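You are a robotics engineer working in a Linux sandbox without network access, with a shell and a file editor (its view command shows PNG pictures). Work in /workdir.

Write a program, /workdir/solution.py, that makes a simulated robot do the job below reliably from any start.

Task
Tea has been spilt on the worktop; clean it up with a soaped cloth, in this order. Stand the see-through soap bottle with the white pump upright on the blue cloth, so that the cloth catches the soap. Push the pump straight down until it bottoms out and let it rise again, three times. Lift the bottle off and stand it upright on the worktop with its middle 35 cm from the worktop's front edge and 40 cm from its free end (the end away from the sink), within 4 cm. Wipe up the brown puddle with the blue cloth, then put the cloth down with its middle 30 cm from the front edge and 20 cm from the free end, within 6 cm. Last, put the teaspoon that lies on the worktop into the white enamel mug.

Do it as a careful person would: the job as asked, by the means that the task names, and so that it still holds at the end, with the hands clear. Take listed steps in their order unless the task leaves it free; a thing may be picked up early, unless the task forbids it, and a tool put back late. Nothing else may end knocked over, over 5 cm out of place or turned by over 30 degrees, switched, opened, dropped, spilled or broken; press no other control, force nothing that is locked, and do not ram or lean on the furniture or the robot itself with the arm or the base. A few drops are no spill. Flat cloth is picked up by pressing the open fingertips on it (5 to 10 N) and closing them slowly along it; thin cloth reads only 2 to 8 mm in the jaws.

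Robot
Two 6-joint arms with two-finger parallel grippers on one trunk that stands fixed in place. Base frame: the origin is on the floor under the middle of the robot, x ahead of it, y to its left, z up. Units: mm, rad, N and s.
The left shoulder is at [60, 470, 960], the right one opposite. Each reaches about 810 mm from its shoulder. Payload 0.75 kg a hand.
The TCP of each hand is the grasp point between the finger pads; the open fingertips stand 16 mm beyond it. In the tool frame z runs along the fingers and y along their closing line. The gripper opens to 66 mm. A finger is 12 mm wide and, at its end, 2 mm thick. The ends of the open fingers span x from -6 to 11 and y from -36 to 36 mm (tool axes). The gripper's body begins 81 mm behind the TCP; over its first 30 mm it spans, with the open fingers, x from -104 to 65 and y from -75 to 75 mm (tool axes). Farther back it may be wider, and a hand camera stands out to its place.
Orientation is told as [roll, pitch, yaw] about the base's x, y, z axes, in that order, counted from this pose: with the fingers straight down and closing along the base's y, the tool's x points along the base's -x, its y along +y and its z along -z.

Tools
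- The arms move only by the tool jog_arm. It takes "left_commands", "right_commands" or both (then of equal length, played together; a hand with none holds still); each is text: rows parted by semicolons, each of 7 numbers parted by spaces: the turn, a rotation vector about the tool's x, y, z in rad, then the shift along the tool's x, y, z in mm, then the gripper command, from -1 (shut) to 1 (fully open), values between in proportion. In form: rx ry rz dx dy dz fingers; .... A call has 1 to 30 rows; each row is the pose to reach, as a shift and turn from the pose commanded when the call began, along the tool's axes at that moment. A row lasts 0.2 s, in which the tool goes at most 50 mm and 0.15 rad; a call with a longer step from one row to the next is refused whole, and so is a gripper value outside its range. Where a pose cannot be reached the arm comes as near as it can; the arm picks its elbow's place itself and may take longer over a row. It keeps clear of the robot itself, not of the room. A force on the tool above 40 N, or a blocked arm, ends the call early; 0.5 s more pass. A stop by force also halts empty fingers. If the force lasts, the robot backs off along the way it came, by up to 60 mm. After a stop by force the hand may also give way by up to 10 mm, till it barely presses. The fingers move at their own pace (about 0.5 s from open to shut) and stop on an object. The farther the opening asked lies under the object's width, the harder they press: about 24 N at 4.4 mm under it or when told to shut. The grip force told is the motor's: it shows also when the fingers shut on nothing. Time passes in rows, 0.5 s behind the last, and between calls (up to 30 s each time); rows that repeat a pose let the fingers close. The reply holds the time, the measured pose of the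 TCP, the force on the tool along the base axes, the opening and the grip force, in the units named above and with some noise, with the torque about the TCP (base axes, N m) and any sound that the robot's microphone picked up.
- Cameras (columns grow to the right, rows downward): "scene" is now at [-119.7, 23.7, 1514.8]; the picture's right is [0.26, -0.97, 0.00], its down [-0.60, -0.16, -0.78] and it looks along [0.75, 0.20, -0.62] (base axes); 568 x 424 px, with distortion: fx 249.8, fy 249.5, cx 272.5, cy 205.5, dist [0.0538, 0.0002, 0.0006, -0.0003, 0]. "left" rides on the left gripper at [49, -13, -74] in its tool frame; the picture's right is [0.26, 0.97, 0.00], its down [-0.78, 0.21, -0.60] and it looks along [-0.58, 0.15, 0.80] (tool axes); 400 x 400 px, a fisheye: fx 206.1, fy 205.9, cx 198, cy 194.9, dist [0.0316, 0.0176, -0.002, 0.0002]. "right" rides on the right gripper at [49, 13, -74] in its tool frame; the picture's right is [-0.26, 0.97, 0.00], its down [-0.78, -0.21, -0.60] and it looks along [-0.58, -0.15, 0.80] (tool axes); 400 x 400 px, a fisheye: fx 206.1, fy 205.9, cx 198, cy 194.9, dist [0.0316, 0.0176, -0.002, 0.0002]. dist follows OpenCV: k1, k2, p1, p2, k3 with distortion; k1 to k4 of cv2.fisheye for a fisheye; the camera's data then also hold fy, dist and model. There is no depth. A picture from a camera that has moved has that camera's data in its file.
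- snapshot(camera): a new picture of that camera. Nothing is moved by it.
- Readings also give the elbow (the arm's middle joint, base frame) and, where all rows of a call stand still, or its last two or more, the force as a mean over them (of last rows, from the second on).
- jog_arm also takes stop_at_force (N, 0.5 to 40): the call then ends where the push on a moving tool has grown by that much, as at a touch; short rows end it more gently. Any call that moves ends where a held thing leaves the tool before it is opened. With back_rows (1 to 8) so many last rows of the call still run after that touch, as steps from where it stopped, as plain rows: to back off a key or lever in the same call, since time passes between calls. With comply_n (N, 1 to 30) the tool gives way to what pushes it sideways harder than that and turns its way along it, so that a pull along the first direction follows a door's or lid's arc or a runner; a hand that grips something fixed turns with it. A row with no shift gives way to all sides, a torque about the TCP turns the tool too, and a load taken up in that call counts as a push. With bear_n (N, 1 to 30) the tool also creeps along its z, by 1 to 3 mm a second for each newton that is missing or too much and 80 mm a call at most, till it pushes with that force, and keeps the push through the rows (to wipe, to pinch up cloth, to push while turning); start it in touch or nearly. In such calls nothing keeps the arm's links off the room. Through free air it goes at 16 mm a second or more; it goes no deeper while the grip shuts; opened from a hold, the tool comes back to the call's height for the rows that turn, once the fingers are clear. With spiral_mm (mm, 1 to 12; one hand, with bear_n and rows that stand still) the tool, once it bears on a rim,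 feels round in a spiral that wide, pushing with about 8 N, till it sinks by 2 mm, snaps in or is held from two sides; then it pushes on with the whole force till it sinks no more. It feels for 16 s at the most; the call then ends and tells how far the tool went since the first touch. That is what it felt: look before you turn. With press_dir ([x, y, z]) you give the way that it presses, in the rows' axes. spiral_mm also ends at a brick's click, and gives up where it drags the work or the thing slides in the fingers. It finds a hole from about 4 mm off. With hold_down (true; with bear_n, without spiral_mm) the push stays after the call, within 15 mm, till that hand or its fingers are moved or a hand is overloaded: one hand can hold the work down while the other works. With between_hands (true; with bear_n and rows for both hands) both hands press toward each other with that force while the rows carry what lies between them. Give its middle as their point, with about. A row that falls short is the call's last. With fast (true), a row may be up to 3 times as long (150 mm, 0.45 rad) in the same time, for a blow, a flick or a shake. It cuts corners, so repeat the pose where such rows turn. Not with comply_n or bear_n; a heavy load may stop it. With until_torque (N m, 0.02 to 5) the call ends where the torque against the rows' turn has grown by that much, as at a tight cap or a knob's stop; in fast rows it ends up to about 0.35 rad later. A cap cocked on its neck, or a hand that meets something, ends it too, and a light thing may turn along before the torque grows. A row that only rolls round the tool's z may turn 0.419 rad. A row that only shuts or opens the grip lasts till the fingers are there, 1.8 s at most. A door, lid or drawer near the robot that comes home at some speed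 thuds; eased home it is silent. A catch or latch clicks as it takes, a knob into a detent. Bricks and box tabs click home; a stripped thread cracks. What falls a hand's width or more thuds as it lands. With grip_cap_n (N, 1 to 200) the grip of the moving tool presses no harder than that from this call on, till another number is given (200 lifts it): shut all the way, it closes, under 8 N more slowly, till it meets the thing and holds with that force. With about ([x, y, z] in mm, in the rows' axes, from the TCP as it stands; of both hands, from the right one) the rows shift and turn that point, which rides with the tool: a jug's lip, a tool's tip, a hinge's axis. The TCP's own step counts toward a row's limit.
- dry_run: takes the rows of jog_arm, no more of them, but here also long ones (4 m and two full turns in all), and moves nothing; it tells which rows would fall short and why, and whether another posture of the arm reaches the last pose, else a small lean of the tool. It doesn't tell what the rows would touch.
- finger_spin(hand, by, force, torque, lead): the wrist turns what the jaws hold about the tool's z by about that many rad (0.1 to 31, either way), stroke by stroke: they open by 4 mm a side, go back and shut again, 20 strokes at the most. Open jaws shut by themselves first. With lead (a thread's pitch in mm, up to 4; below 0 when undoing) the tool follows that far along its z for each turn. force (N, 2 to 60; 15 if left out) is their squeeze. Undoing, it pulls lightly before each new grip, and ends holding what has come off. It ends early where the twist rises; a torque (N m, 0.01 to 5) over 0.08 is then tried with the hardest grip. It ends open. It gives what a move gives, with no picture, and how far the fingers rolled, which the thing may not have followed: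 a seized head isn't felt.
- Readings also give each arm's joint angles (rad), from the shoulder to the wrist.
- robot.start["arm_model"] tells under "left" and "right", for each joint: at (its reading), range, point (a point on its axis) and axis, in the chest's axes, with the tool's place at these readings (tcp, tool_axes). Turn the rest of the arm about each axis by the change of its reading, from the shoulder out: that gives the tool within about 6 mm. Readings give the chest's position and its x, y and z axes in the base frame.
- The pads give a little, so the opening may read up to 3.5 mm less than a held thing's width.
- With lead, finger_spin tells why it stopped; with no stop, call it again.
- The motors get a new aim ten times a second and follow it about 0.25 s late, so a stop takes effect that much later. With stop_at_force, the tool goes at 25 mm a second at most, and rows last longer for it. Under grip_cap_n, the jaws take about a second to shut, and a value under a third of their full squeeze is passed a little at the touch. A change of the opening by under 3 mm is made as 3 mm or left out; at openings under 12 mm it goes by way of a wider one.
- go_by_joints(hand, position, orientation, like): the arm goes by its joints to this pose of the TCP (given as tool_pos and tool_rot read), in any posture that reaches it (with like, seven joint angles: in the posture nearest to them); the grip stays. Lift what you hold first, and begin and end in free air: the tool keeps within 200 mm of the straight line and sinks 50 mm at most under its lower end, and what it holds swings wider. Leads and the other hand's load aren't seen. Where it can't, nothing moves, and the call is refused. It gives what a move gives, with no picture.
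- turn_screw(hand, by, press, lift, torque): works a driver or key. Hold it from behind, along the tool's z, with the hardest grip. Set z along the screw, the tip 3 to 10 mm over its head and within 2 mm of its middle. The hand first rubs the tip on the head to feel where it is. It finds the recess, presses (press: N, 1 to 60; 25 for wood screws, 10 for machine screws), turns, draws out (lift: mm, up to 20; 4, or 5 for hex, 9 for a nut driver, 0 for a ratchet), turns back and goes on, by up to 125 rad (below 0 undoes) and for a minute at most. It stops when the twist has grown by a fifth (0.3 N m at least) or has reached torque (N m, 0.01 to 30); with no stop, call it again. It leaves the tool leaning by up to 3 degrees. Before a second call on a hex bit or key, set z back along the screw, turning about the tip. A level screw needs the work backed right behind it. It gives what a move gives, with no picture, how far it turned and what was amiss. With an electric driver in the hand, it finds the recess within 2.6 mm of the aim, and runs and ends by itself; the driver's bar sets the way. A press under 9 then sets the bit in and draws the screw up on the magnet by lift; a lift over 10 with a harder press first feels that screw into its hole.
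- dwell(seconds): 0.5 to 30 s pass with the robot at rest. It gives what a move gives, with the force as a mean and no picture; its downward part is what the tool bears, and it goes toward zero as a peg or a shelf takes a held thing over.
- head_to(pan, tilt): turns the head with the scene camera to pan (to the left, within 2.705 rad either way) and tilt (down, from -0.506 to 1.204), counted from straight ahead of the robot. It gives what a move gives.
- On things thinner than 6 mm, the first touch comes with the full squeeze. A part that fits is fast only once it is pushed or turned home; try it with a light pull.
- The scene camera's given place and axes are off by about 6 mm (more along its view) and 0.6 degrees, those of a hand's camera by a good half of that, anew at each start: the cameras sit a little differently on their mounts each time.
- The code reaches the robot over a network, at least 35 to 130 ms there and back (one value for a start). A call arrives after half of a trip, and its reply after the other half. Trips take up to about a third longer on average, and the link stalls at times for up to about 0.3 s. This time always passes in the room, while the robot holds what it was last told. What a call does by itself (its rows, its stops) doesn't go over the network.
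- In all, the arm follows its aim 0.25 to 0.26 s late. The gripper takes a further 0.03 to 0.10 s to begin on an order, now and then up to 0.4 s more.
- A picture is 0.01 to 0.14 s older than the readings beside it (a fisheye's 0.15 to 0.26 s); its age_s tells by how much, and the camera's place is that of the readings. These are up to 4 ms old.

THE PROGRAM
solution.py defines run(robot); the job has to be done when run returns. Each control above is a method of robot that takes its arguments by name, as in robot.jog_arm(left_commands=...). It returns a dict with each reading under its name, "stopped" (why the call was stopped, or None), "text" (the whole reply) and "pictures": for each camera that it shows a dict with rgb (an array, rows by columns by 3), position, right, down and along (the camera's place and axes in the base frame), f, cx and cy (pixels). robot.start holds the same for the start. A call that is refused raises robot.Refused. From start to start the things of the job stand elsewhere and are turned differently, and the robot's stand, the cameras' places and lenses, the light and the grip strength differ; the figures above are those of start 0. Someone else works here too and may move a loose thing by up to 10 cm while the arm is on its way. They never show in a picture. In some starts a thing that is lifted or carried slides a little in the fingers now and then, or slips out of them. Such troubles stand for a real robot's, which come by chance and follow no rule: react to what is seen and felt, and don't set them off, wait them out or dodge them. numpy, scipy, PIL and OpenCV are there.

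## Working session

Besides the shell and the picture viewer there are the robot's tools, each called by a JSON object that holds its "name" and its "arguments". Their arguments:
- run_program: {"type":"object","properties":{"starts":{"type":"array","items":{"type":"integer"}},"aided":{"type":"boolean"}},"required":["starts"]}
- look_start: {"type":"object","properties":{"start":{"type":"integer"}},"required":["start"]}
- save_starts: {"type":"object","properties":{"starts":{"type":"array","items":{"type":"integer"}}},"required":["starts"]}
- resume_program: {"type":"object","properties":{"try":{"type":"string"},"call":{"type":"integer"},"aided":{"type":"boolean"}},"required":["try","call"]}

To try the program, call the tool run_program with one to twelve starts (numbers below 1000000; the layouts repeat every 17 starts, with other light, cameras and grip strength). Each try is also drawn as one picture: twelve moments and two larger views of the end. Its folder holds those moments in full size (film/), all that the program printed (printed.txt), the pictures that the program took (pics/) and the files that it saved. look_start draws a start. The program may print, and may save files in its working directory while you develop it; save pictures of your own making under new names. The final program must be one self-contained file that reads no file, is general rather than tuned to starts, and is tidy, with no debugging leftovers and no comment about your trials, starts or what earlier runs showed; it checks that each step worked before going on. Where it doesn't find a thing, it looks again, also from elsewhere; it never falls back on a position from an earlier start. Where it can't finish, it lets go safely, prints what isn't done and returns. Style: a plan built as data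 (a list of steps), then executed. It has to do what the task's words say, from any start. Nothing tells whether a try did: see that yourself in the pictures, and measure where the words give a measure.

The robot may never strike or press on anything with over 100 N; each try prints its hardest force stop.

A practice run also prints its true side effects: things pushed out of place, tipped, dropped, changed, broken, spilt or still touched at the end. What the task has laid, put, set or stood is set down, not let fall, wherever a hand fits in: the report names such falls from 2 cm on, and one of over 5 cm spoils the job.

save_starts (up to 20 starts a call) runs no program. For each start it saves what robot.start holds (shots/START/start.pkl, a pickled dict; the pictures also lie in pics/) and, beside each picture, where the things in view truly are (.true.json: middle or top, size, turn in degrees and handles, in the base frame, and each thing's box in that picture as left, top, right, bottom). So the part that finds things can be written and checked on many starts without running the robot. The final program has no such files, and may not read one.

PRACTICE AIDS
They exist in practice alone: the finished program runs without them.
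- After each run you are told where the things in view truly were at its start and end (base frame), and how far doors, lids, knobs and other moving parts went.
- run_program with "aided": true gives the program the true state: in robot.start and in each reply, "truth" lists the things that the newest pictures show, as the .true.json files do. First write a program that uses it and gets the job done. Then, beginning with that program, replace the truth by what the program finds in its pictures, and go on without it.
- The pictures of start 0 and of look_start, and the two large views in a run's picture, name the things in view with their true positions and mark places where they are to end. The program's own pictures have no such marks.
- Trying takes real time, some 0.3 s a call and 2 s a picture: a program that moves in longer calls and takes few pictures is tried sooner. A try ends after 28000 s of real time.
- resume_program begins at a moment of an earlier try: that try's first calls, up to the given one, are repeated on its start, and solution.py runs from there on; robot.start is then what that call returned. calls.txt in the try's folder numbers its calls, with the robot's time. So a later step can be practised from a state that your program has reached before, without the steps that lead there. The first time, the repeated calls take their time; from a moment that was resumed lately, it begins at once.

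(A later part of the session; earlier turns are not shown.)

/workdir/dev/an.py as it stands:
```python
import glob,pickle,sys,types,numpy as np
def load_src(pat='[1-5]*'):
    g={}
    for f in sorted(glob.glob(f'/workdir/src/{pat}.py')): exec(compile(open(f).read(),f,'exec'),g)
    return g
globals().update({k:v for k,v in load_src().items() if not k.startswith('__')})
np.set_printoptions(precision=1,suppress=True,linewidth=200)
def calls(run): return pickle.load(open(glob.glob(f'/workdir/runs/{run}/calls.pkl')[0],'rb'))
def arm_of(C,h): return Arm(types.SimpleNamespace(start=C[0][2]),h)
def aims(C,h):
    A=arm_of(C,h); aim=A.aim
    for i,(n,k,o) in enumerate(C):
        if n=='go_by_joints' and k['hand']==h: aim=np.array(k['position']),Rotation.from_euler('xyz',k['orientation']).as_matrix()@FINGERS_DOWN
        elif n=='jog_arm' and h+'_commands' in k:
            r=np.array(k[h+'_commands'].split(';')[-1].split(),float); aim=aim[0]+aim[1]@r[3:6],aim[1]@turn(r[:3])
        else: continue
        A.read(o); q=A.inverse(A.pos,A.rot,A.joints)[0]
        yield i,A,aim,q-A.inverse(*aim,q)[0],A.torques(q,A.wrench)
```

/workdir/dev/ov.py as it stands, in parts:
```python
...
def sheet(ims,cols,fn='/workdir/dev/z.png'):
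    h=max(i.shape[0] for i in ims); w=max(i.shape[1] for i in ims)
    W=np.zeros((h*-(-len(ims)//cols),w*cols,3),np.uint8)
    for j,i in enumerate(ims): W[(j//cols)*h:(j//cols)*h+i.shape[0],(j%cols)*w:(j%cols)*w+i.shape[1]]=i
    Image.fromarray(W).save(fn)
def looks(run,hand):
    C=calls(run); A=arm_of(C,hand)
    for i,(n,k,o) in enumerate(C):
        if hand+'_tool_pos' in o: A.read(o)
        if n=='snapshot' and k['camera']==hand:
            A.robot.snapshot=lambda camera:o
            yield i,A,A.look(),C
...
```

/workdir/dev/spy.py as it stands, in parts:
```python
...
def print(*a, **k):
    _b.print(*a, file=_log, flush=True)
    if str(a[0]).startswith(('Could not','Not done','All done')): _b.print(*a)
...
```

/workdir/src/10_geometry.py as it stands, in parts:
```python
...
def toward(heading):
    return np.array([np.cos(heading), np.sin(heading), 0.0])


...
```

```bash
cd /workdir && cat src/20_outline.py src/30_scene.py; cat dev/mk.sh dev/sm.sh dev/lg.sh dev/t22.py; ls; ls dev
```

```text
# ---------------------------------------------------------------- fitting outlines to pictures
# An outline is a list of pieces: (points, tangents, outward directions, shade), where shade is
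# +1 if the inside is lighter than the outside, -1 if it is darker and 0 if it may be either.

def straight(a, b, outward, shade, count):
    a, b = np.asarray(a, float), np.asarray(b, float)
    points = np.linspace(a, b, count + 2)[1:-1]
    return points, np.tile(unit(b - a), (count, 1)), np.tile(unit(outward), (count, 1)), np.full(count, shade)


def arc(radius, z, first, last, shade, count):
    outward = np.array([toward(a) for a in np.linspace(first, last, count + 2)[1:-1]])
    return radius * outward + z * UP, np.cross(UP, outward), outward, np.full(count, shade)


def tube(a, b, radius, eye, shade, count):
    """The two sides of a cylinder from a to b, as seen from the eye."""
    a, b = np.asarray(a, float), np.asarray(b, float)
    side = unit(np.cross(b - a, eye - a))
    front = unit(np.cross(side, b - a))
    sine = radius / max((eye - a) @ front, 1.5 * radius)
    normals = [sine * front + s * np.sqrt(1 - sine ** 2) * side for s in (-1, 1)]
    return [straight(a + radius * n, b + radius * n, n, shade, count) for n in normals]


def bottle_outline(eye):
    """The soap bottle about the middle of its collar, with the nozzle along x."""
    a = heading_of(eye)
    return [*tube(-145 * UP, -50 * UP, 35.5, eye, -1, 16), arc(34, -157, a - 1.2, a + 1.2, -1, 12),
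            *tube(-8 * UP, 7 * UP, 16, eye, 0, 4), arc(16, -8, a - 1.3, a + 1.3, 1, 10),
            arc(16, 6.5, a + 1.4, a + 2.5, 1, 4), arc(16, 6.5, a - 2.5, a - 1.4, 1, 4),
            arc(15.5, 6.5, a - 1.3, a + 1.3, 1, 8), *tube(7 * UP, 24 * UP, 4.3, eye, 0, 4),
            *tube(30 * UP, 43 * UP, 14.3, eye, 0, 4), arc(14.3, 29.5, a - 1.3, a + 1.3, 0, 10),
            arc(13.3, 44, a + 1.9, a + 4.4, 1, 10),
            *tube([16, 0, 36.4], [58, 0, 34.1], 3.5, eye, 1, 8), *tube([61, 0, 32], [65, 0, 24], 3.2, eye, 0, 3)]


def finger_outline(width):
    """The ends of both fingers in the tool frame."""
    pieces = []
    for s in (-1, 1):
        y = s * width / 2
        pieces += [straight([8, y + 1.5 * s, 16], [13.5, y + 15 * s, -14], [1, 0, 1], -1, 10),
                   straight([8, y, 16], [-2, y, 16], [0, -s, 1], -1, 8),
                   straight([-2, y, 16], [-7, y, -14], [-1, -s, 0], -1, 10)]
    return pieces


def pose_axes(poses):
    """Rotations of poses given as rows of (x, y, z, tilt about x, tilt about y, heading)."""
    tilts = Rotation.from_rotvec(poses[..., 3:6] * [1, 1, 0])
    return (tilts * Rotation.from_rotvec(poses[..., 5:6] * UP)).as_matrix()


def placed(poses, points):
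    return np.einsum("...ij,mj->...mi", pose_axes(poses), points) + poses[..., None, :3]


def edge_score(picture, outline, pose, blur):
    """A function that tells how well the outline lies on edges, for poses near the given one."""
    pieces = outline(pose_axes(pose).T @ (picture.eye - pose[:3]))
    points, tangents, outward, shade = (np.concatenate(part) for part in zip(*pieces))
    here, ahead, out = (picture.pixels(placed(pose, points + d)) for d in (0, 0.5 * tangents, 0.5 * outward))
    normal = (ahead - here)[:, ::-1] * [1, -1]
    normal *= (np.sign(np.sum(normal * (out - here), 1)) / (np.linalg.norm(normal, axis=1) + 1e-9))[:, None]
    image = picture.log_colour(blur)
    slopes = [cv2.Scharr(image, -1, dx, 1 - dx) * (blur / 12.8) for dx in (1, 0)]

    def score(poses):
        world = placed(poses, points)
        gx, gy = (picture.sample(slope, world) for slope in slopes)
        across = gx * normal[:, :1] + gy * normal[:, 1:]
        along = gy * normal[:, :1] - gx * normal[:, 1:]
        strength = np.sqrt(np.mean(across ** 2, -1)) * np.where(shade * across.mean(-1) > 0, 0.3, 1)
        strength = np.maximum(strength - np.sqrt(np.mean(along ** 2, -1)), 0)
        return np.mean(strength / (strength + 0.2), -1)
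    return score


def fit_outline(picture, outline, pose, spread):
    """The pose near the given one at which the outline fits best, and how well it fits (0 to 1)."""
    random = np.random.default_rng(0)
    pose, spread = np.asarray(pose, float), np.asarray(spread, float)
    cover = np.diag(spread ** 2)
    floor = np.diag(np.minimum(spread, [1, 1, 1, 0.008, 0.008, 0.03]) ** 2)
    for blur, count, rounds in ((2.5, 3000, 3), (1.5, 1000, 4), (0.8, 600, 8)):
        score = edge_score(picture, outline, pose, blur)
        cover = cover + floor
        for _ in range(rounds):
            poses = random.multivariate_normal(pose, cover, count)
            best = poses[np.argsort(-score(poses))[:count // 40]]
            pose, cover = best[:len(best) // 2].mean(0), 0.25 * cover + 0.75 * np.cov(best.T)
    return pose, float(score(pose[None])[0])


# ---------------------------------------------------------------- finding things

class TopView:
    """A level square at height z, redrawn from a picture as seen from straight above."""

    def __init__(self, picture, z, middle, half=440, step=2.0):
        self.step = step
        x, y = self.offsets(half)
        self.points = np.dstack([middle[0] + x, middle[1] + y, np.full_like(x, z)])
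        self.rgb = picture.sample(picture.rgb.astype(np.float32), self.points)
        self.grey = self.rgb.mean(-1)

    def offsets(self, half):
        ticks = np.arange(-round(half / self.step), round(half / self.step) + 1) * self.step
        return np.meshgrid(ticks, ticks, indexing="ij")

    def patches(self, mask, least):
        """The connected parts of a mask that cover at least so many square mm, largest first."""
        labels, _ = ndimage.label(mask)
        areas = np.bincount(labels.ravel())[1:] * self.step ** 2
        return [labels == k + 1 for k in np.argsort(-areas) if areas[k] >= least]

    def grown(self, mask, by):
        return cv2.distanceTransform(np.uint8(~mask), cv2.DIST_L2, 3) * self.step <= by

    def beside(self, image, offset):
        """For each place, the image's value at an offset from it."""
        shift = np.float32([[1, 0, -offset[1] / self.step], [0, 1, -offset[0] / self.step]])
        return cv2.warpAffine(image, shift, image.shape[::-1], borderMode=cv2.BORDER_REPLICATE)

    def mean_over(self, image, shape):
        """For each place, the mean of the image over a shape laid there."""
        return cv2.filter2D(np.float32(image), -1, np.float32(shape / shape.sum()))

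    def ground(self):
        return np.float32(cv2.medianBlur(np.uint8(self.grey), 2 * round(25 / self.step) + 1))

    def busy(self):
        """How far each place stands out from its surroundings, from 0 to 1."""
        ground = self.ground()
        return np.clip(abs(self.grey - ground) / (ground + 10) / 0.2 - 0.25, 0, 1)

    def usual_colour(self, worktop):
        bare = worktop.holds(self.points) & (self.grey > 45)
        if not bare.any():
            raise Trouble("the worktop is not in view")
        return np.median(self.rgb[bare], 0)

    def odd(self, worktop):
        """Where the colour is plainly not the worktop's."""
        colours = np.log((cv2.GaussianBlur(self.rgb, (0, 0), 2 / self.step) + 10) / (self.usual_colour(worktop) + 10))
        return (np.ptp(colours, axis=-1) > 0.2) | (colours.mean(-1) < -0.6)

    def peak(self, score):
        k = np.unravel_index(np.argmax(score), score.shape)
        return self.points[k], float(score[k])


def is_blue(rgb):
    red, green, blue = np.moveaxis(np.float32(rgb), -1, 0)
    return (blue > 1.45 * red + 8) & (blue > 1.25 * green + 5)


class Worktop:
    """The worktop's front corner at the free end, and the edges that meet there."""

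    def __init__(self, picture):
        view = TopView(picture, WORKTOP_Z, (600, 0), 700)
        patches = view.patches(is_blue(view.rgb), 4000)
        if not patches:
            raise Trouble("the worktop with the cloth is not in view")
        cloth = view.points[patches[0]].mean(0)
        colour = np.median(view.rgb[view.grown(patches[0], 40) & ~view.grown(patches[0], 10)], 0)
        image = np.float32(picture.rgb / colour)
        image[ndimage.binary_dilation(is_blue(picture.rgb), iterations=3) | (image.max(-1) == 0)] = np.nan

        def edge(start, along, length, outward):
            """Contrast and distance of the strongest straight edge that lies outward from a line."""
            far, side = np.meshgrid(np.arange(0, 500, 2.0), np.arange(0, length, 6.0), indexing="ij")
            colours = picture.sample(image, start + far[..., None] * outward + side[..., None] * along, np.nan)
            steps = np.nan_to_num(colours[:-2] - colours[2:]).clip(-0.3, 0.3).mean(1)
            light = np.nan_to_num(colours[:-2], nan=1.0).mean((1, 2)) > 0.55
            contrast = np.linalg.norm(steps, axis=1) * np.minimum.accumulate(light)
            return contrast.max(), 2.0 * np.argmax(contrast) + 2

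        front_contrast, front, angle = max(
            (*edge(cloth + 100 * toward(a + np.pi / 2), toward(a - np.pi / 2), 600, -toward(a)), a)
            for a in np.arange(-0.2, 0.2, 0.005))
        self.back, self.along = toward(angle), toward(angle - np.pi / 2)
        end_contrast, end = edge(cloth - (front - 10) * self.back, self.back, 330, -self.along)
        print('edge', front_contrast), print('edge', end_contrast)  #D
        if min(front_contrast, end_contrast) < 0.05:
            raise Trouble("the worktop's edges are not clear")
        self.corner = cloth - front * self.back - end * self.along
        self.middle = self.place(WORKTOP_DEPTH / 2, WORKTOP_LENGTH / 2)

    def place(self, from_front, from_end):
        return self.corner + from_front * self.back + from_end * self.along

    def holds(self, points, margin=0.0):
        """Whether points lie over the worktop beside the sink, at least margin from its edges."""
        depth, length = (points - self.corner) @ self.back, (points - self.corner) @ self.along
        return (depth > margin) & (depth < WORKTOP_DEPTH - margin) & (length > margin) & (length < WORKTOP_LENGTH)


def find_cloth(picture, worktop):
    """The polygon round the blue cloth."""
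    view = TopView(picture, WORKTOP_Z + 5, worktop.middle)
    patches = view.patches(is_blue(view.rgb) & worktop.holds(view.points, -40), 4000)
    if not patches:
        raise Trouble("the cloth is not in view")
    return cv2.convexHull(np.float32(view.points[patches[0]][:, :2]))


def find_tea(picture, worktop, least):
    """The places on the worktop that are covered by brown patches of at least so many square mm."""
    view = TopView(picture, WORKTOP_Z, worktop.middle)
    red, green, blue = np.moveaxis(cv2.GaussianBlur(view.rgb, (0, 0), 1.5) / view.usual_colour(worktop) + 0.05, -1, 0)
    brown = (red > 1.22 * blue) & (red > 1.03 * green) & (red > 0.45) & worktop.holds(view.points, 10)
    sponge = view.grown(ndimage.binary_opening((green > 1.2 * red) & (green > 1.15 * blue), iterations=3), 50)
    patches = [patch for patch in view.patches(brown, least) if not (patch & sponge).any()]
    return view.points[np.any(patches, 0)] if patches else np.empty((0, 3))


def find_puddle(picture, worktop):
    tea = find_tea(picture, worktop, 500)
    if not len(tea):
        raise Trouble("the puddle is not in view")
    return tea


def find_bottle(picture, worktop):
    """The pose of the standing bottle's collar, by its white head and collar over a dark body."""
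    def level(z):
        return TopView(picture, WORKTOP_Z + z, worktop.middle)

    view = level(PUMP_TOP_Z)
    radius = np.hypot(*view.offsets(30))
    light = level(0).usual_colour(worktop).mean()
    white = view.rgb.min(-1) / light
    head = view.mean_over(white, radius < 11) - view.mean_over(white, (radius > 20) & (radius < 30))
    collar = view.mean_over(level(COLLAR_Z + 4).grey / light, radius < 14)
    body = np.mean([view.mean_over(level(z).grey < 0.6 * light, radius < 28) for z in (10, 40, 70, 100)], 0)
    top, score = view.peak(head.clip(0) * collar.clip(0, 1) ** 2 * body * worktop.holds(view.points, 20))
    print('bottle score', round(score, 2), top)  #D
    if score < 0.11:
        raise Trouble("the bottle is not in view")
    headings = np.arange(0, 2 * np.pi, 0.05)
    rays = np.array([[top - 8 * UP + r * toward(a) for r in range(20, 60, 3)] for a in headings])
    nozzle = headings[np.argmax(picture.sample(np.float32(picture.rgb.min(-1)), rays).mean(1))]
    return np.r_[at_height(top, WORKTOP_Z + COLLAR_Z), 0, 0, nozzle]


def find_mug(picture, worktop, near=None):
    """The middle of the mug's rim: a thin dark ring round a plain, light inside."""
    view = TopView(picture, WORKTOP_Z + MUG_HEIGHT - 1, *((worktop.middle,) if near is None else (near, 200, 1.0)))
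    _, green, blue = np.moveaxis(np.log(cv2.GaussianBlur(view.rgb, (0, 0), 1 / view.step) + 20), -1, 0)
    tint = cv2.GaussianBlur(blue - green, (0, 0), 2 / view.step)
    ring = 0
    for outward in map(toward, np.arange(40) * np.pi / 20):
        inside, on, outside = (view.beside(green, (MUG_RADIUS + d) * outward) for d in (-5.5, 0, 5.5))
        before, after = (view.beside(green, MUG_RADIUS * outward + d * np.cross(UP, outward)) for d in (-4, 4))
        darker = np.maximum(inside - on, 0) + np.clip(outside - on, 0, np.maximum(inside - on, 0))
        inside, on, outside = (view.beside(tint, (MUG_RADIUS + d) * outward) for d in (-10, 0, 10))
        ring += np.tanh(np.maximum(darker - abs(before - after), 0) / 0.15) / 60
        ring += np.tanh(np.maximum(on - np.maximum(inside, outside), 0) / 0.03) / 60
    radius = np.hypot(*view.offsets(32))
    clutter = view.mean_over(np.maximum(view.busy(), view.odd(worktop)), radius < 32)
    rim, score = view.peak((ring - 0.6 * clutter) * worktop.holds(view.points, 20))
    print('mug score', round(score, 2), rim)  #D
    if score < 0.38:
        raise Trouble("the mug is not in view")
    return rim


def find_spoon(picture, worktop, near=None):
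    """The middle of the lying spoon, and the heading from its handle to its bowl."""
    view = TopView(picture, WORKTOP_Z + 7, *((worktop.middle,) if near is None else (near, 220, 1.0)))
    busy = view.busy() * worktop.holds(view.points, 6)
    bowl_like = busy * np.where(view.grey > view.ground(), 0.6, 1)
    clutter = np.maximum(view.busy(), view.odd(worktop)) * ((view.points - worktop.corner) @ worktop.back > 6)
    x, y = view.offsets(100)

    def match(heading):
        along, across = x * np.cos(heading) + y * np.sin(heading), y * np.cos(heading) - x * np.sin(heading)
        bowl = np.hypot((along - 48) / 22, across / 14)
        handle = np.hypot(np.maximum(abs(along + 20) - 46, 0), across)
        around = (handle > 10) & (bowl > 1.5) & ((handle < 20) | (bowl < 2.1))
        score = np.sqrt(view.mean_over(bowl_like, bowl < 1).clip(0) * view.mean_over(busy, handle < 3.5).clip(0))
        return *view.peak(score - 2 * view.mean_over(clutter, around)), heading

    rough = max(map(match, np.arange(0, 2 * np.pi, 0.1)), key=lambda found: found[1])[2]
    middle, score, heading = max(map(match, rough + np.arange(-3, 4) * 0.02), key=lambda found: found[1])
    print('spoon score', round(score, 2), middle, round(np.degrees(heading)))  #D
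    if score < 0.42:
        raise Trouble("the spoon is not in view")
    return middle, heading
#!/bin/bash
cd /workdir; cat src/[1-5]*.py ${1:+dev/$1.py} dev/spy.py > solution.py; python -m py_compile solution.py
#!/bin/bash
# summary of a run: sm.sh RUN [from] [to]
sed -n "/${2:-=====}/,/${3:-ZZZZ}/p" /workdir/runs/$1/log.txt | grep -v "TEXT\|  #\|miss\|^edge" | sed "s/ \+/ /g; s/\[ /[/g; s/\.\([0-9]\)[0-9]*\([] ]\)/.\1\2/g" | cut -c1-${W:-130}
#!/bin/bash
# compact log: lg.sh RUN [from-pattern] [to-pattern]
sed -n "/${2:-=====}/,/${3:-ZZZZ}/p" /workdir/runs/$1/log.txt | grep -v "TEXT \['left_mean\|snapshot\|TEXT \['stops so far" | sed "s/, 'press_dir[^}]*//; s/ \+/ /g; s/, / /g" | cut -c1-${W:-170}
from ov import *
import io,contextlib
def strip(P,pos,rot,way):
    u,v=np.meshgrid(np.arange(20,35,.5),np.arange(-10,10,.4),indexing='ij')
    pts=pos+(TIP-6*UP-u[...,None]*way+v[...,None]*[0,1,0])@rot.T
    img=P.sample(P.log_colour(0.8).mean(-1),pts)
    du,dv=np.gradient(img,.5,.4)
    s=np.maximum(abs(dv)-abs(du),0); s=s/(s+.1)
    return img,ndimage.gaussian_filter1d(s.mean(0),1)
ims=[]
for run in sys.argv[1:]:
  with contextlib.redirect_stdout(io.StringIO()): L=[(i,A.pos.copy(),A.rot.copy(),A.width,P,C) for i,A,P,C in looks(run,'right')]
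  ref=None; out=[]; row=[]
  for i,pos,rot,w,P,C in L:
    if w>12 or w<.5: continue
    if pos[2]<940:
        t=tr(C,i,'teaspoon'); way=unit(toward(np.radians(t['yaw']))@rot*[1,0,1]); way=way*-np.sign(way[0]); img,ref=strip(P,pos,rot,way); out.append(f'| w{w} ref {ref.max():.2f}'); row=[]
    else:
        img,s=strip(P,pos,rot,way); wt=np.maximum(ref-.5*ref.max(),0)
        out.append(f'{(wt@s)/(wt@ref):.2f}')
    row.append(cv2.resize(np.uint8(np.clip((np.exp(img[::-1])-20)*1.4,0,255)),None,fx=2,fy=2))
  print(run,*out); ims.append(np.dstack([np.vstack(row)]*3))
sheet(ims,10)
__pycache__
dev
pics
runs
shots
solution.py
src
start0
an.py
e1.py
e2.py
e3.py
e4.py
e5.py
e6.py
e7.py
fing.py
fit.py
lg.sh
lib.py
m0.png
m12.png
m6.png
mk.sh
mont.py
mot.py
ov.py
pump.py
sm.sh
spy.py
src_v1
summ.py
t1.py
t10.py
t11.py
t12.py
t13.py
t14.py
t2.py
t20.py
t21.py
t22.py
t3.py
t4.py
t5.py
t6.py
t7.py
t8.py
t9.py
tr.py
vis.py
z.png
z2.png
z3.png
```

```bash
cd /workdir && cat dev/spy.py dev/ov.py dev/tr.py; for s in 0 2 3 4 5 7 11 13; do echo "--- $s"; W=200 dev/lg.sh 013_start$s "===== put the spoon" "===== see that the bottle" | grep -v "miss\|score" | awk '{print}' | grep -n "leans\|choice\|Could" ; done; W=200 dev/lg.sh 013_start13 "===== put the spoon" "===== see that the bottle"
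```

```text
# ---- development wrapper
import pickle as _pk, builtins as _b, traceback as _tb
np.set_printoptions(precision=2, suppress=True, linewidth=200)
_log = open('log.txt', 'w'); _calls = []
def print(*a, **k):
    _b.print(*a, file=_log, flush=True)
    if str(a[0]).startswith(('Could not','Not done','All done')): _b.print(*a)
class _Spy:
    def __init__(s, r): s._r = r; s.start = r.start; s.Refused = r.Refused; s.last = r.start; _calls.append(('start', {}, r.start))
    def __getattr__(s, n):
        f = getattr(s._r, n)
        def g(**k):
            o = f(**k); _calls.append((n, k, o)); s.last = o
            h = k.get('hand') or ('left' if 'left_commands' in k else 'right' if 'right_commands' in k else None)
            opt = {a: b for a, b in k.items() if 'commands' not in a and a not in ('hand', 'orientation', 'like', 'position')}
            if h and h + '_tool_pos' in o:
                print(f"  #{len(_calls)-1} t{o['t']} {h[0].upper()} {n[:3]}{k.get(h+'_commands','').count(';')+1}", o[h+'_tool_pos'], 'F', o[h+'_wrist_force'], 'w', o[h+'_width'], opt or '', o['stopped'] or '', o.get('sound', ''))
                known = ('tool_pos','tool_rot','wrist_force','wrist_torque','width','grip_force','joint angles','elbow','chest','head pan','joints allow')
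                ex = [l for l in o['text'].split('\n') if not l.startswith('t:') and not any(x in l[:30] for x in known)]
                if ex: print('     TEXT', ex)
            else: print(f"  #{len(_calls)-1} {n}", opt)
            return o
        return g
_run = run
def run(robot):
    try: _run(_Spy(robot))
    except Exception: print(_tb.format_exc()); _b.print(_tb.format_exc()[-300:])
    finally: _pk.dump(_calls, open('calls.pkl', 'wb'))
def truth(robot, name):
    for n, k, o in _calls[::-1]:
        for t in o.get('truth', []):
            if t['name'] == name: return t
from an import *
from PIL import Image
def overlay(P,outline,pose,k=4,r=70,c=None,txt=''):
    pts=np.concatenate([p[0] for p in outline(pose_axes(pose).T@(P.eye-pose[:3]))]); uv=P.pixels(placed(pose,pts))
    im=cv2.resize(P.rgb,None,fx=k,fy=k,interpolation=cv2.INTER_CUBIC)
    for u in (uv+.5)*k-.5: cv2.circle(im,tuple(np.round(u*16).astype(int)),20,(255,0,0),-1,cv2.LINE_AA,4)
    c=P.pixels(pose[:3]) if c is None else c
    im=cv2.getRectSubPix(im,(2*r*k,2*r*k),tuple(map(float,c*k))); cv2.putText(im,txt,(3,14),0,.5,(255,255,0),1,cv2.LINE_AA); return im
def sheet(ims,cols,fn='/workdir/dev/z.png'):
    h=max(i.shape[0] for i in ims); w=max(i.shape[1] for i in ims)
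    W=np.zeros((h*-(-len(ims)//cols),w*cols,3),np.uint8)
    for j,i in enumerate(ims): W[(j//cols)*h:(j//cols)*h+i.shape[0],(j%cols)*w:(j%cols)*w+i.shape[1]]=i
    Image.fromarray(W).save(fn)
def looks(run,hand):
    C=calls(run); A=arm_of(C,hand)
    for i,(n,k,o) in enumerate(C):
        if hand+'_tool_pos' in o: A.read(o)
        if n=='snapshot' and k['camera']==hand:
            A.robot.snapshot=lambda camera:o
            yield i,A,A.look(),C
def tr(C,i,name):
    for n,k,o in C[:i+1][::-1]:
        for t in o.get('truth',[]):
            if t['name']==name: return t
from an import *
C=calls(sys.argv[1]); a,b=int(sys.argv[2]),int(sys.argv[3]); names=sys.argv[4:]
for i in range(a,min(b+1,len(C))):
    n,k,o=C[i]; s=f'{i} {n[:4]} '
    for h in('left','right'):
        if h+'_commands' in k or k.get('hand')==h: s+=f"{o[h+'_tool_pos']} w{o[h+'_width']} g{o[h+'_grip_force']} "
    for t in o.get('truth',[]):
        if any(t['name'].endswith(x) for x in names): s+=' | '+str({k:v for k,v in t.items() if k in('centre','yaw','tilt','foot_top_z','now','lies_open')}).replace("'",'')
    print(s)
--- 0
2:leans [ 0.3 -0. ] 125
16:choice [15.39 68.75] 152 tip [-91.91 0. 39.17] w 7.4
--- 2
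2:leans [ 0.3 -0. ] 125
17:choice [11.31 54.43] 166 tip [-94.77 0. 39.97] w 7.7
--- 3
2:leans [ 0.3 -0. ] 125
15:choice [19.06 60.16] 161 tip [-93.9 0. 39.91] w 7.3
--- 4
2:leans [-0.15 -0. ] 116
14:choice [56.43 83.08] 100 tip [-92.35 0. -5.99] w 1.9
--- 5
2:leans [ 0.3 -0. ] 125
15:choice [11.64 54.43] 166 tip [-94.09 0. 39.75] w 7.4
--- 7
2:leans [0.3 0.35] 111
11:Could not put the spoon into the mug: the fingers did not close on the spoon's handle
15:leans [0.3 0.35] 111
23:Could not put the spoon into the mug: the fingers did not close on the spoon's handle
27:leans [0.3 0.35] 111
39:choice [19.66 54.43] 166 tip [-91.61 0. 40.02] w 1.5
--- 11
2:leans [ 0.3 -0. ] 125
15:choice [56.88 77.35] 153 tip [-96.93 0. 40.42] w 7.0
--- 13
2:leans [-0.1 -0. ] 116
15:choice [15.36 51.57] 87 tip [-96.89 0. -1.15] w 8.2
===== put the spoon into the mug
mug score 0.39 [ 553.44 -121.01 989. ]
bottle score 0.3 [ 625.44 76.99 1114. ]
spoon score 0.55 [339.44 2.99 917. ] 290
leans [-0.1 -0. ] 116
 #159 t301.5 R jog23 [311.4 -1.3 1032.8] F [-1.1 -1.3 2.9] w 66.0 
 miss [-0.22 4.84 2.38]
camera [-2.58 -5. -5.77] 0.43
spoon score 0.63 [338.44 2.99 917. ] 286
 #161 t306.0 R jog9 [333.1 23.0 959.5] F [-14.7 -24.8 -5.0] w 66.0 
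 miss [ 1.87 -4.38 -0.92]
spoon score 0.63 [341.44 6.99 917. ] 288
 #163 t309.2 R jog4 [331.4 31.9 933.7] F [-7.8 -14.5 -0.6] w 32.0 
 miss [-2.34 0.67 -3.72]
 #164 t310.2 R jog2 [331.6 32.3 932.3] F [2.8 4.2 6.2] w 32.0 
 #165 t311.2 R jog2 [331.4 32.6 929.4] F [3.4 3.8 7.4] w 32.0 
 #166 t312.1 R jog2 [331.5 32.3 926.6] F [7.1 10.6 11.3] w 31.6 
 #167 t313.1 R jog2 [331.5 32.2 926.5] F [12.6 18.7 17.2] w 31.6 
 #168 t325.3 R jog9 [330.0 31.2 926.3] F [-6.6 -12.0 1.1] w 8.1 
 #170 t327.9 R jog10 [306.7 -8.7 1035.3] F [2.4 3.6 -6.9] w 8.1 
 miss [-0.37 -0.05 -1. ]
 #171 t334.6 R jog30 [384.1 -89.2 1075.3] F [12.1 18.6 7.5] w 8.2 
 #172 t340.2 R jog25 [411.9 -161.5 1102.4] F [11.4 14.5 5.0] w 8.2 
 miss [-0.17 -1.84 1.48]
mug score 0.99 [ 539.44 -130.01 989. ]
choice [15.36 51.57] 87 tip [-96.89 0. -1.15] w 8.2
 #174 t344.1 R jog15 [598.5 -114.9 1096.3] F [-20.6 -16.4 -8.7] w 8.2 
 miss [ 0.11 -1.09 2.11]
 #177 t347.5 R jog13 [576.2 -119.0 1002.1] F [16.1 13.1 2.8] w 8.2 
 miss [1.3 1.27 2.91]
 #178 t348.5 R jog2 [576.0 -119.0 1002.0] F [16.0 12.5 5.0] w 8.2 
 #179 t349.4 R jog2 [575.7 -119.1 1001.9] F [14.8 13.5 4.6] w 8.3 
 #180 t350.4 R jog2 [575.6 -119.3 1001.9] F [14.4 11.9 5.0] w 8.2 
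 #182 t352.3 R jog3 [576.1 -119.6 1002.4] F [4.2 4.0 3.1] w 30.2 
 #183 t353.9 R jog5 [533.9 -133.6 1055.6] F [15.4 13.0 0.0] w 66.0 
 miss [ 0.39 -2.11 -4.5 ]
 #184 t356.0 R jog8 [396.6 -168.8 1101.9] F [10.7 12.6 3.7] w 66.0 
 miss [-1.52 0.03 1. ]
 #186 t357.9 R jog6 [339.2 -182.9 1171.9] F [3.0 1.8 -6.8] w 66.0 
 miss [-1.45 1.11 1.16]
 #187 t364.5 R jog30 [347.6 -406.0 1151.0] F [12.3 4.5 8.8] w 66.0 
 #188 t368.2 R jog16 [303.1 -469.8 1155.8] F [12.0 0.7 8.1] w 66.0 
 miss [ 2.6 0.1 -3. ]
===== see that the bottle is still at its place
```

```bash
cd /workdir/dev && cat an.py && cat > t23.py <<'E'
from an import *
for run in sys.argv[1:]:
    C=calls(run); out=[]
    for i,(n,k,o) in enumerate(C):
        if 'right_commands' in k and o['right_width']<14:
            t=[t for t in o.get('truth',[]) if t['name']=='teaspoon']
            out.append(f"{i}:w{o['right_width']} g{o['right_grip_force']}"+(f" tilt{t[0].get('tilt')}" if t else ''))
    print(run,' | '.join(out[:7]))
E
python t23.py 013_start{0,2,3,4,5,7,11,13}; python - <<'E'
import sys; sys.argv=['x']
from an import *
C=calls('013_start13')
print(C[168][1]); print(C[168][2]['text']); print([t for t in C[169][2]['truth']])
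C=calls('013_start0')
print([ (i,o['left_width'],o['left_grip_force']) for i,(n,k,o) in enumerate(C) if 'left_commands' in k and o['left_width']<40][:60:4])
E
```

```text
import glob,pickle,sys,types,numpy as np
def load_src(pat='[1-5]*'):
    g={}
    for f in sorted(glob.glob(f'/workdir/src/{pat}.py')): exec(compile(open(f).read(),f,'exec'),g)
    return g
globals().update({k:v for k,v in load_src().items() if not k.startswith('__')})
np.set_printoptions(precision=1,suppress=True,linewidth=200)
def calls(run): return pickle.load(open(glob.glob(f'/workdir/runs/{run}/calls.pkl')[0],'rb'))
def arm_of(C,h): return Arm(types.SimpleNamespace(start=C[0][2]),h)
def aims(C,h):
    A=arm_of(C,h); aim=A.aim
    for i,(n,k,o) in enumerate(C):
        if n=='go_by_joints' and k['hand']==h: aim=np.array(k['position']),Rotation.from_euler('xyz',k['orientation']).as_matrix()@FINGERS_DOWN
        elif n=='jog_arm' and h+'_commands' in k:
            r=np.array(k[h+'_commands'].split(';')[-1].split(),float); aim=aim[0]+aim[1]@r[3:6],aim[1]@turn(r[:3])
        else: continue
        A.read(o); q=A.inverse(A.pos,A.rot,A.joints)[0]
        yield i,A,aim,q-A.inverse(*aim,q)[0],A.torques(q,A.wrench)
013_start0 152:w7.4 g16.8 tilt3 | 154:w7.4 g17.5 tilt4 | 155:w7.4 g17.1 tilt59 | 157:w7.4 g17.2 tilt87 | 160:w7.4 g17.1 tilt87 | 161:w7.4 g17.2 tilt87 | 162:w7.4 g16.5 tilt87
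013_start2 140:w7.7 g7.1 tilt3 | 142:w7.7 g6.8 tilt7 | 143:w7.7 g6.4 tilt57 | 144:w7.7 g7.3 tilt67 | 146:w7.7 g6.6 tilt81 | 149:w7.7 g7.1 tilt81 | 150:w7.7 g6.3 tilt81
013_start3 144:w7.3 g7.2 tilt1 | 146:w7.3 g7.8 tilt1 | 147:w7.3 g7.4 tilt45 | 148:w7.3 g7.7 tilt59 | 150:w7.3 g7.3 tilt79 | 153:w7.3 g7.7 tilt78 | 154:w7.3 g7.4 tilt78
013_start4 142:w1.9 g20.7 tilt92 | 144:w1.9 g20.5 tilt91 | 145:w1.9 g19.9 tilt96 | 147:w1.9 g20.4 tilt99 | 150:w1.9 g20.3 tilt98 | 151:w1.9 g20.3 tilt99 | 152:w1.9 g20.6 tilt99
013_start5 140:w7.4 g6.5 tilt18 | 142:w7.4 g5.7 tilt18 | 143:w7.4 g5.7 tilt56 | 145:w7.4 g6.1 tilt69 | 148:w7.4 g5.3 tilt70 | 149:w7.4 g5.7 tilt70 | 150:w7.4 g6.0 tilt70
013_start7 141:w0.0 g24.8 tilt0 | 157:w0.0 g24.8 tilt0 | 174:w1.5 g30.9 tilt66 | 176:w1.5 g30.5 tilt65 | 177:w1.5 g30.8 tilt111 | 178:w1.5 g30.7 tilt99 | 180:w1.5 g30.8 tilt99
013_start11 169:w7.0 g24.8 tilt4 | 171:w7.0 g24.2 tilt3 | 172:w7.0 g24.6 tilt35 | 173:w7.0 g24.1 tilt55 | 175:w7.0 g24.3 tilt79 | 178:w7.0 g24.7 tilt71 | 179:w7.0 g24.4 tilt71
013_start13 168:w8.1 g6.6 tilt0 | 170:w8.1 g6.8 tilt21 | 171:w8.2 g6.5 tilt62 | 172:w8.2 g7.3 tilt116 | 174:w8.2 g6.6 tilt126 | 177:w8.2 g6.8 tilt134 | 178:w8.2 g7.6 tilt134
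{'right_commands': '0.0000 0.0000 0.0000 0.4372 -0.0441 -3.9758 -0.0303; 0.0000 0.0000 0.0000 0.4372 -0.0441 -3.9758 -0.1894; 0.0000 0.0000 0.0000 0.4372 -0.0441 -3.9758 -0.3485; 0.0000 0.0000 0.0000 0.4372 -0.0441 -3.9758 -0.5076; 0.0000 0.0000 0.0000 0.4372 -0.0441 -3.9758 -0.6667; 0.0000 0.0000 0.0000 0.4372 -0.0441 -3.9758 -0.8258; 0.0000 0.0000 0.0000 0.4372 -0.0441 -3.9758 -0.9848; 0.0000 0.0000 0.0000 0.4372 -0.0441 -3.9758 -1.0000; 0.0000 0.0000 0.0000 0.4372 -0.0441 -3.9758 -1.0000'}
t: 325.3
left_tool_pos: [301.9, 470.9, 1158.9]
left_tool_rot: [0.005, -0.003, 0.007]
left_wrist_force: [3.9, -0.2, 0.2]
left_mean force: [3.55, -0.24, 0.4]
left_wrist_torque: [-0.05, -0.06, -0.04]
left_width: 65.7
left_grip_force: 0.1
left_joint angles: [0.002, -0.337, 0.0, 1.583, -0.005, 1.894, 0.005]
left_elbow: [17.0, 469.9, 1263.1]
right_tool_pos: [330.0, 31.2, 926.3]
right_tool_rot: [-0.012, 0.099, -1.26]
right_wrist_force: [-6.6, -12.0, 1.1]
right_mean force: [-9.54, -17.34, 0.08]
right_wrist_torque: [0.18, -0.2, 0.02]
right_width: 8.1
right_grip_force: 6.6
right_joint angles: [1.047, 0.806, 0.0, 0.764, 0.082, 1.515, 2.304]
right_elbow: [189.0, -247.0, 1125.0]
right joints allow a turn about the tool's z of: [0.698, -5.236]
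chest position: [0.2, -0.1, 960.0]
chest axes: [[1.0, 0.0, 0.0], [0.0, 1.0, 0.0], [0.0, 0.0, 1.0]]
head pan, tilt: [0.152, 0.798]
stops so far: 1, the hardest at 40 N
[{'name': 'soap pump bottle', 'centre': [615.0, 65.0, 991.0], 'size': [72.0, 71.0, 162.0], 'yaw': 106.0, 'tilt': 0, 'foot_top_z': [910.0, 1072.0]}, {'name': 'microfibre cloth', 'centre': [565.0, 248.0, 924.0], 'corners': [[485.0, 348.0, 913.0], [506.0, 137.0, 914.0], [586.0, 154.0, 913.0], [636.0, 343.0, 922.0]], 'top_z': 950.0, 'own_corners': [[586.0, 154.0, 913.0], [602.0, 349.0, 913.0], [485.0, 348.0, 913.0], [506.0, 137.0, 914.0]], 'lies_open': 0.4}, {'name': 'soap pump', 'centre': [606.0, 63.0, 1104.0], 'handles': [[615.0, 65.0, 1114.0]], 'moves': 'slides', 'axis': [0.0, 0.0, -1.0], 'now': -0.0, 'shut_open': [0.0, 13.0]}, {'name': 'left sink unit worktop', 'top': [588.0, 93.0, 910.0], 'size': [747.0, 596.0], 'yaw': -90.0}, {'name': 'teaspoon', 'centre': [341.0, -4.0, 917.0], 'size': [140.0, 29.0, 14.0], 'yaw': -73.0, 'tilt': 0, 'foot_top_z': [910.0, 924.0], 'handles': [[335.0, 14.0, 917.0]]}, {'name': 'enamel mug', 'centre': [558.0, -120.0, 950.0], 'size': [118.0, 86.0, 80.0], 'yaw': 44.0, 'tilt': 0, 'foot_top_z': [910.0, 990.0], 'handles': [[599.0, -81.0, 961.0]]}, {'name': 'soap pump collar', 'centre': [615.0, 65.0, 997.0], 'size': [32.0, 32.0, 160.0], 'yaw': 106.0, 'tilt': 0, 'foot_top_z': [917.0, 1077.0]}, {'name': 'sponge', 'centre': [698.0, -180.0, 926.0], 'corners': [[649.0, -158.0, 927.0], [659.0, -217.0, 913.0], [747.0, -202.0, 913.0], [737.0, -143.0, 913.0]], 'top_z': 942.0}, {'name': 'sink unit cupboard door', 'centre': [327.0, 148.0, 515.0], 'handles': [[280.0, -106.0, 756.0]], 'moves': 'turns', 'axis': [0.0, 0.0, -1.0], 'pivot': [318.0, 448.0, 514.0], 'now': 0.0, 'shut_open': [0.0, 94.0]}]
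[(16, 28.7, 23.5), (23, 24.3, 24.3), (30, 24.1, 25.1), (34, 24.1, 24.5), (56, 0.0, 17.3), (62, 0.0, 17.2), (68, 0.0, 17.7), (85, 27.6, 23.8), (92, 27.6, 24.2), (99, 27.6, 24.1), (103, 27.6, 23.6), (122, 6.5, 14.2), (126, 6.5, 14.2), (130, 6.5, 14.1)]
```

```bash
cd /workdir/dev && cat > t24.py <<'E'
from ov import *
import io,contextlib
ims=[]
for run in sys.argv[1:]:
  with contextlib.redirect_stdout(io.StringIO()): L=[(i,A.pos.copy(),A.rot.copy(),A.width,P,C) for i,A,P,C in looks(run,'right')]
  for i,pos,rot,w,P,C in L[-5:]:
    im=P.rgb.copy(); cv2.putText(im,f'{run} {i} w{w}',(3,14),0,.5,(255,255,0),1,cv2.LINE_AA); ims.append(im)
sheet(ims,5)
E
python t24.py 013_start0 013_start4 013_start5
```

```text
(no output)
```

View /workdir/dev/z.png

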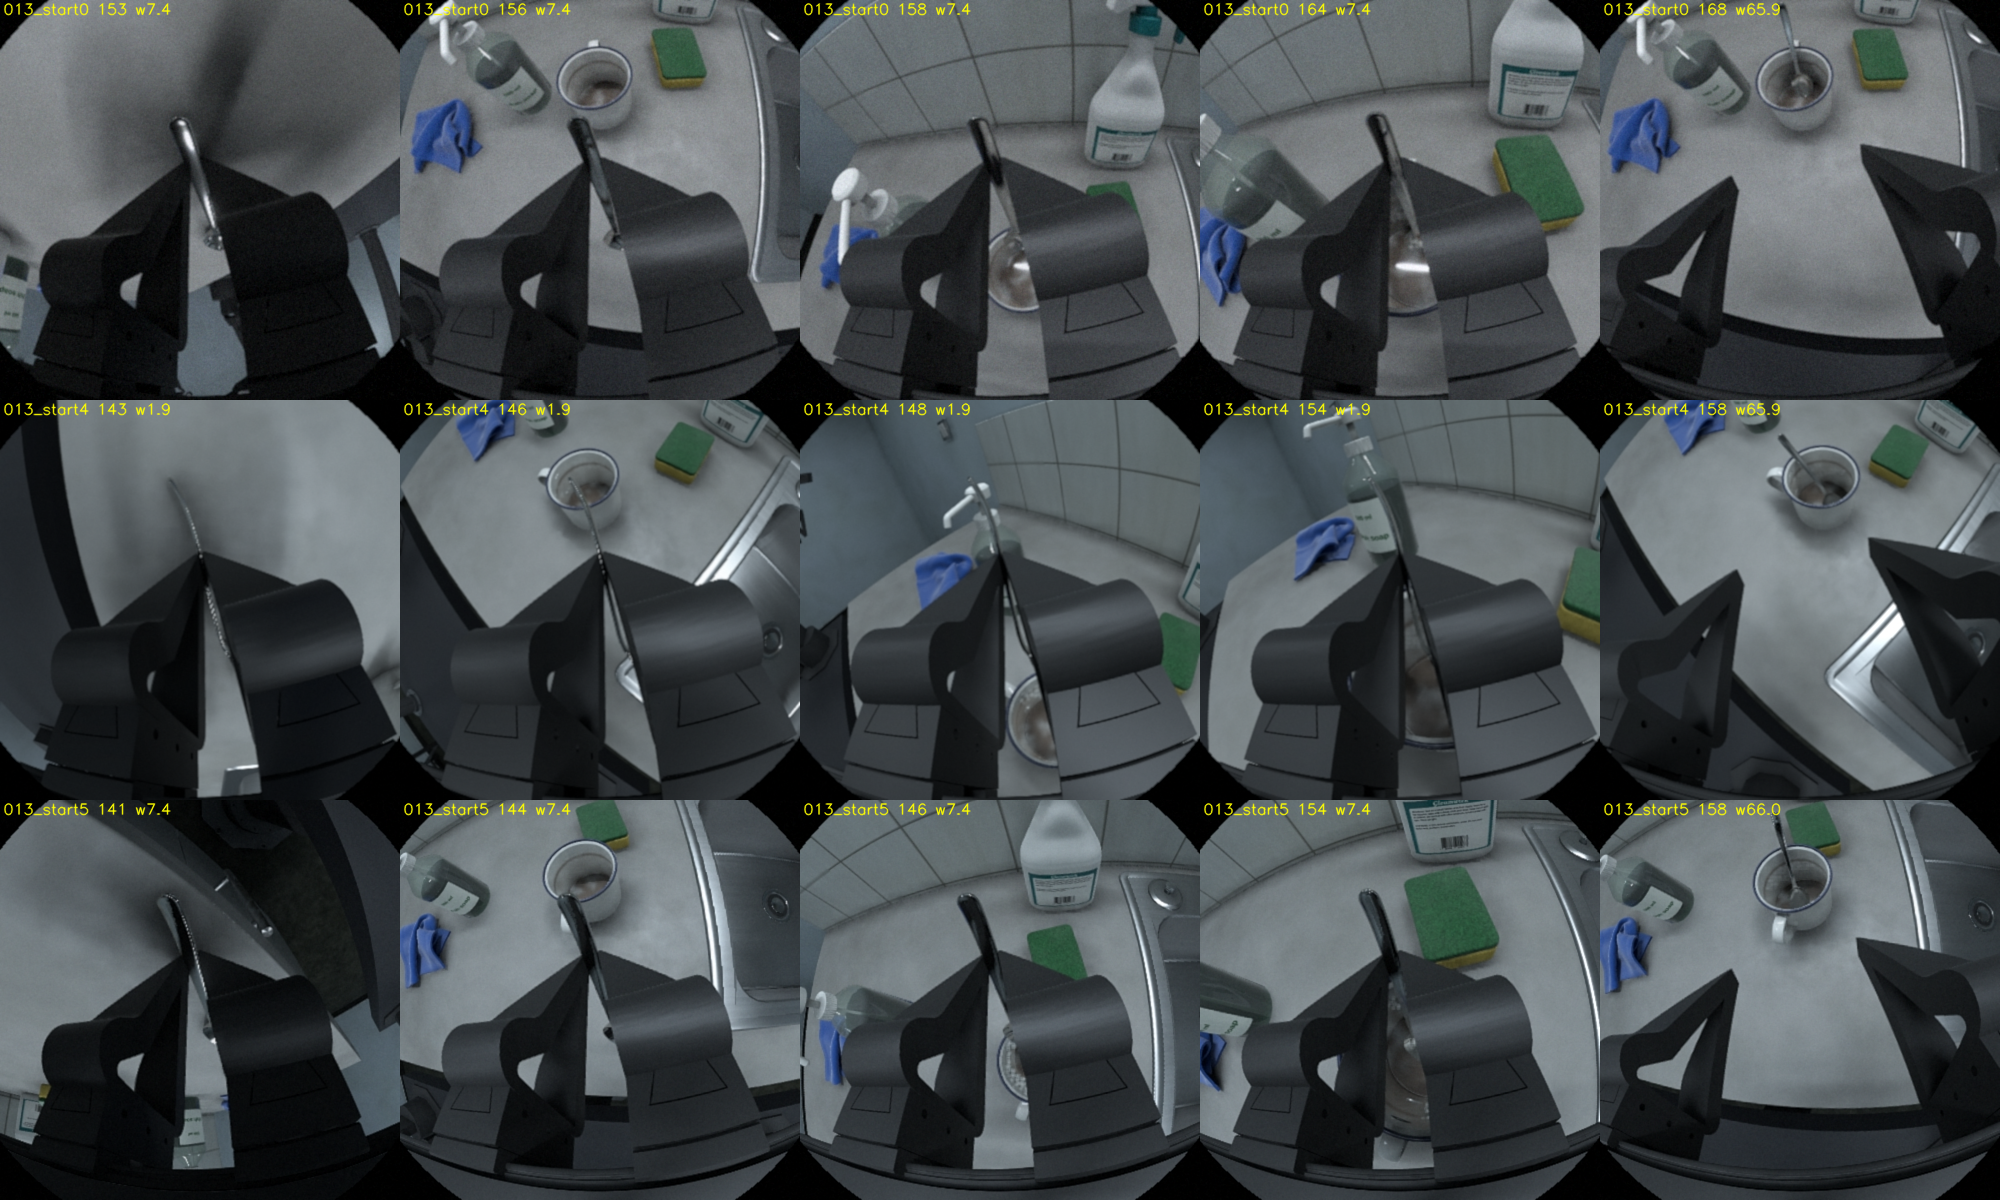

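```bash
cd /workdir/dev && ls ../shots | tr '\n' ' '; cat > t25.py <<'E'
from an import *
import json
def truth_of(s):
    T={}
    for f in glob.glob(f'/workdir/shots/{s}/pics/*.true.json'):
        d=json.load(open(f)); d=d if isinstance(d,list) else d.get('things',d)
        for t in d: T.setdefault(t['name'],t)
    return T
if __name__=='__main__':
  for s in range(17):
    T=truth_of(s); w=T['left sink unit worktop']; a=np.radians(w['yaw']+90); back=toward(a); along=toward(a-np.pi/2)
    corner=np.array(w['top'])-back*298-along*373.5
    f=lambda n:(np.array([(np.array(T[n]['centre'])-corner)@back,(np.array(T[n]['centre'])-corner)@along]).round() if n in T else None)
    print(s,corner[:2].round(),round(np.degrees(a)),'mug',f('enamel mug'),'spoon',f('teaspoon'),T['teaspoon']['yaw'],'sponge',f('sponge'),[ (n,f(n)) for n in T if 'spray' in n and 'bottle' in n][:1])
E
python t25.py
```

```text
0 1 10 100 101 102 103 104 105 106 107 108 109 11 110 111 112 113 114 115 116 117 118 119 12 120 121 122 123 124 125 126 127 128 129 13 130 131 132 133 134 135 136 137 138 139 14 15 16 2 3 4 5 6 7 8 9 0 [290. 466.] 0 mug [341. 536.] spoon [108. 638.] 123.0 sponge None []
1 [290. 466.] 0 mug [259. 656.] spoon [160. 526.] 176.0 sponge None []
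2 [290. 466.] 0 mug [259. 642.] spoon [ 57. 616.] 4.0 sponge None []
3 [290. 566.] 0 mug [270. 600.] spoon [ 97. 572.] -18.0 sponge None []
4 [290. 466.] 0 mug [242. 582.] spoon [ 67. 472.] -78.0 sponge None []
5 [290. 466.] 0 mug [269. 618.] spoon [ 30. 628.] 59.0 sponge None []
6 [290. 466.] 0 mug [259. 574.] spoon [ 65. 642.] 94.0 sponge None []
7 [290. 516.] 0 mug [253. 588.] spoon [102. 610.] -102.0 sponge None []
8 [290. 416.] 0 mug [305. 528.] spoon [107. 678.] 77.0 sponge None []
9 [290. 466.] 0 mug [262. 626.] spoon [ 43. 564.] -87.0 sponge None []
10 [290. 466.] 0 mug [248. 590.] spoon [ 87. 666.] -54.0 sponge None []
11 [290. 466.] 0 mug [354. 512.] spoon [ 81. 652.] -33.0 sponge None []
12 [290. 466.] 0 mug [171. 574.] spoon [ 42. 632.] -74.0 sponge None []
13 [290. 466.] 0 mug [268. 586.] spoon [ 52. 470.] -72.0 sponge None []
14 [340. 516.] 0 mug [260. 636.] spoon [ 56. 662.] 136.0 sponge None []
15 [290. 416.] 0 mug [262. 640.] spoon [ 97. 528.] -11.0 sponge None []
16 [290. 516.] 0 mug [242. 592.] spoon [ 94. 578.] -67.0 sponge None []
```

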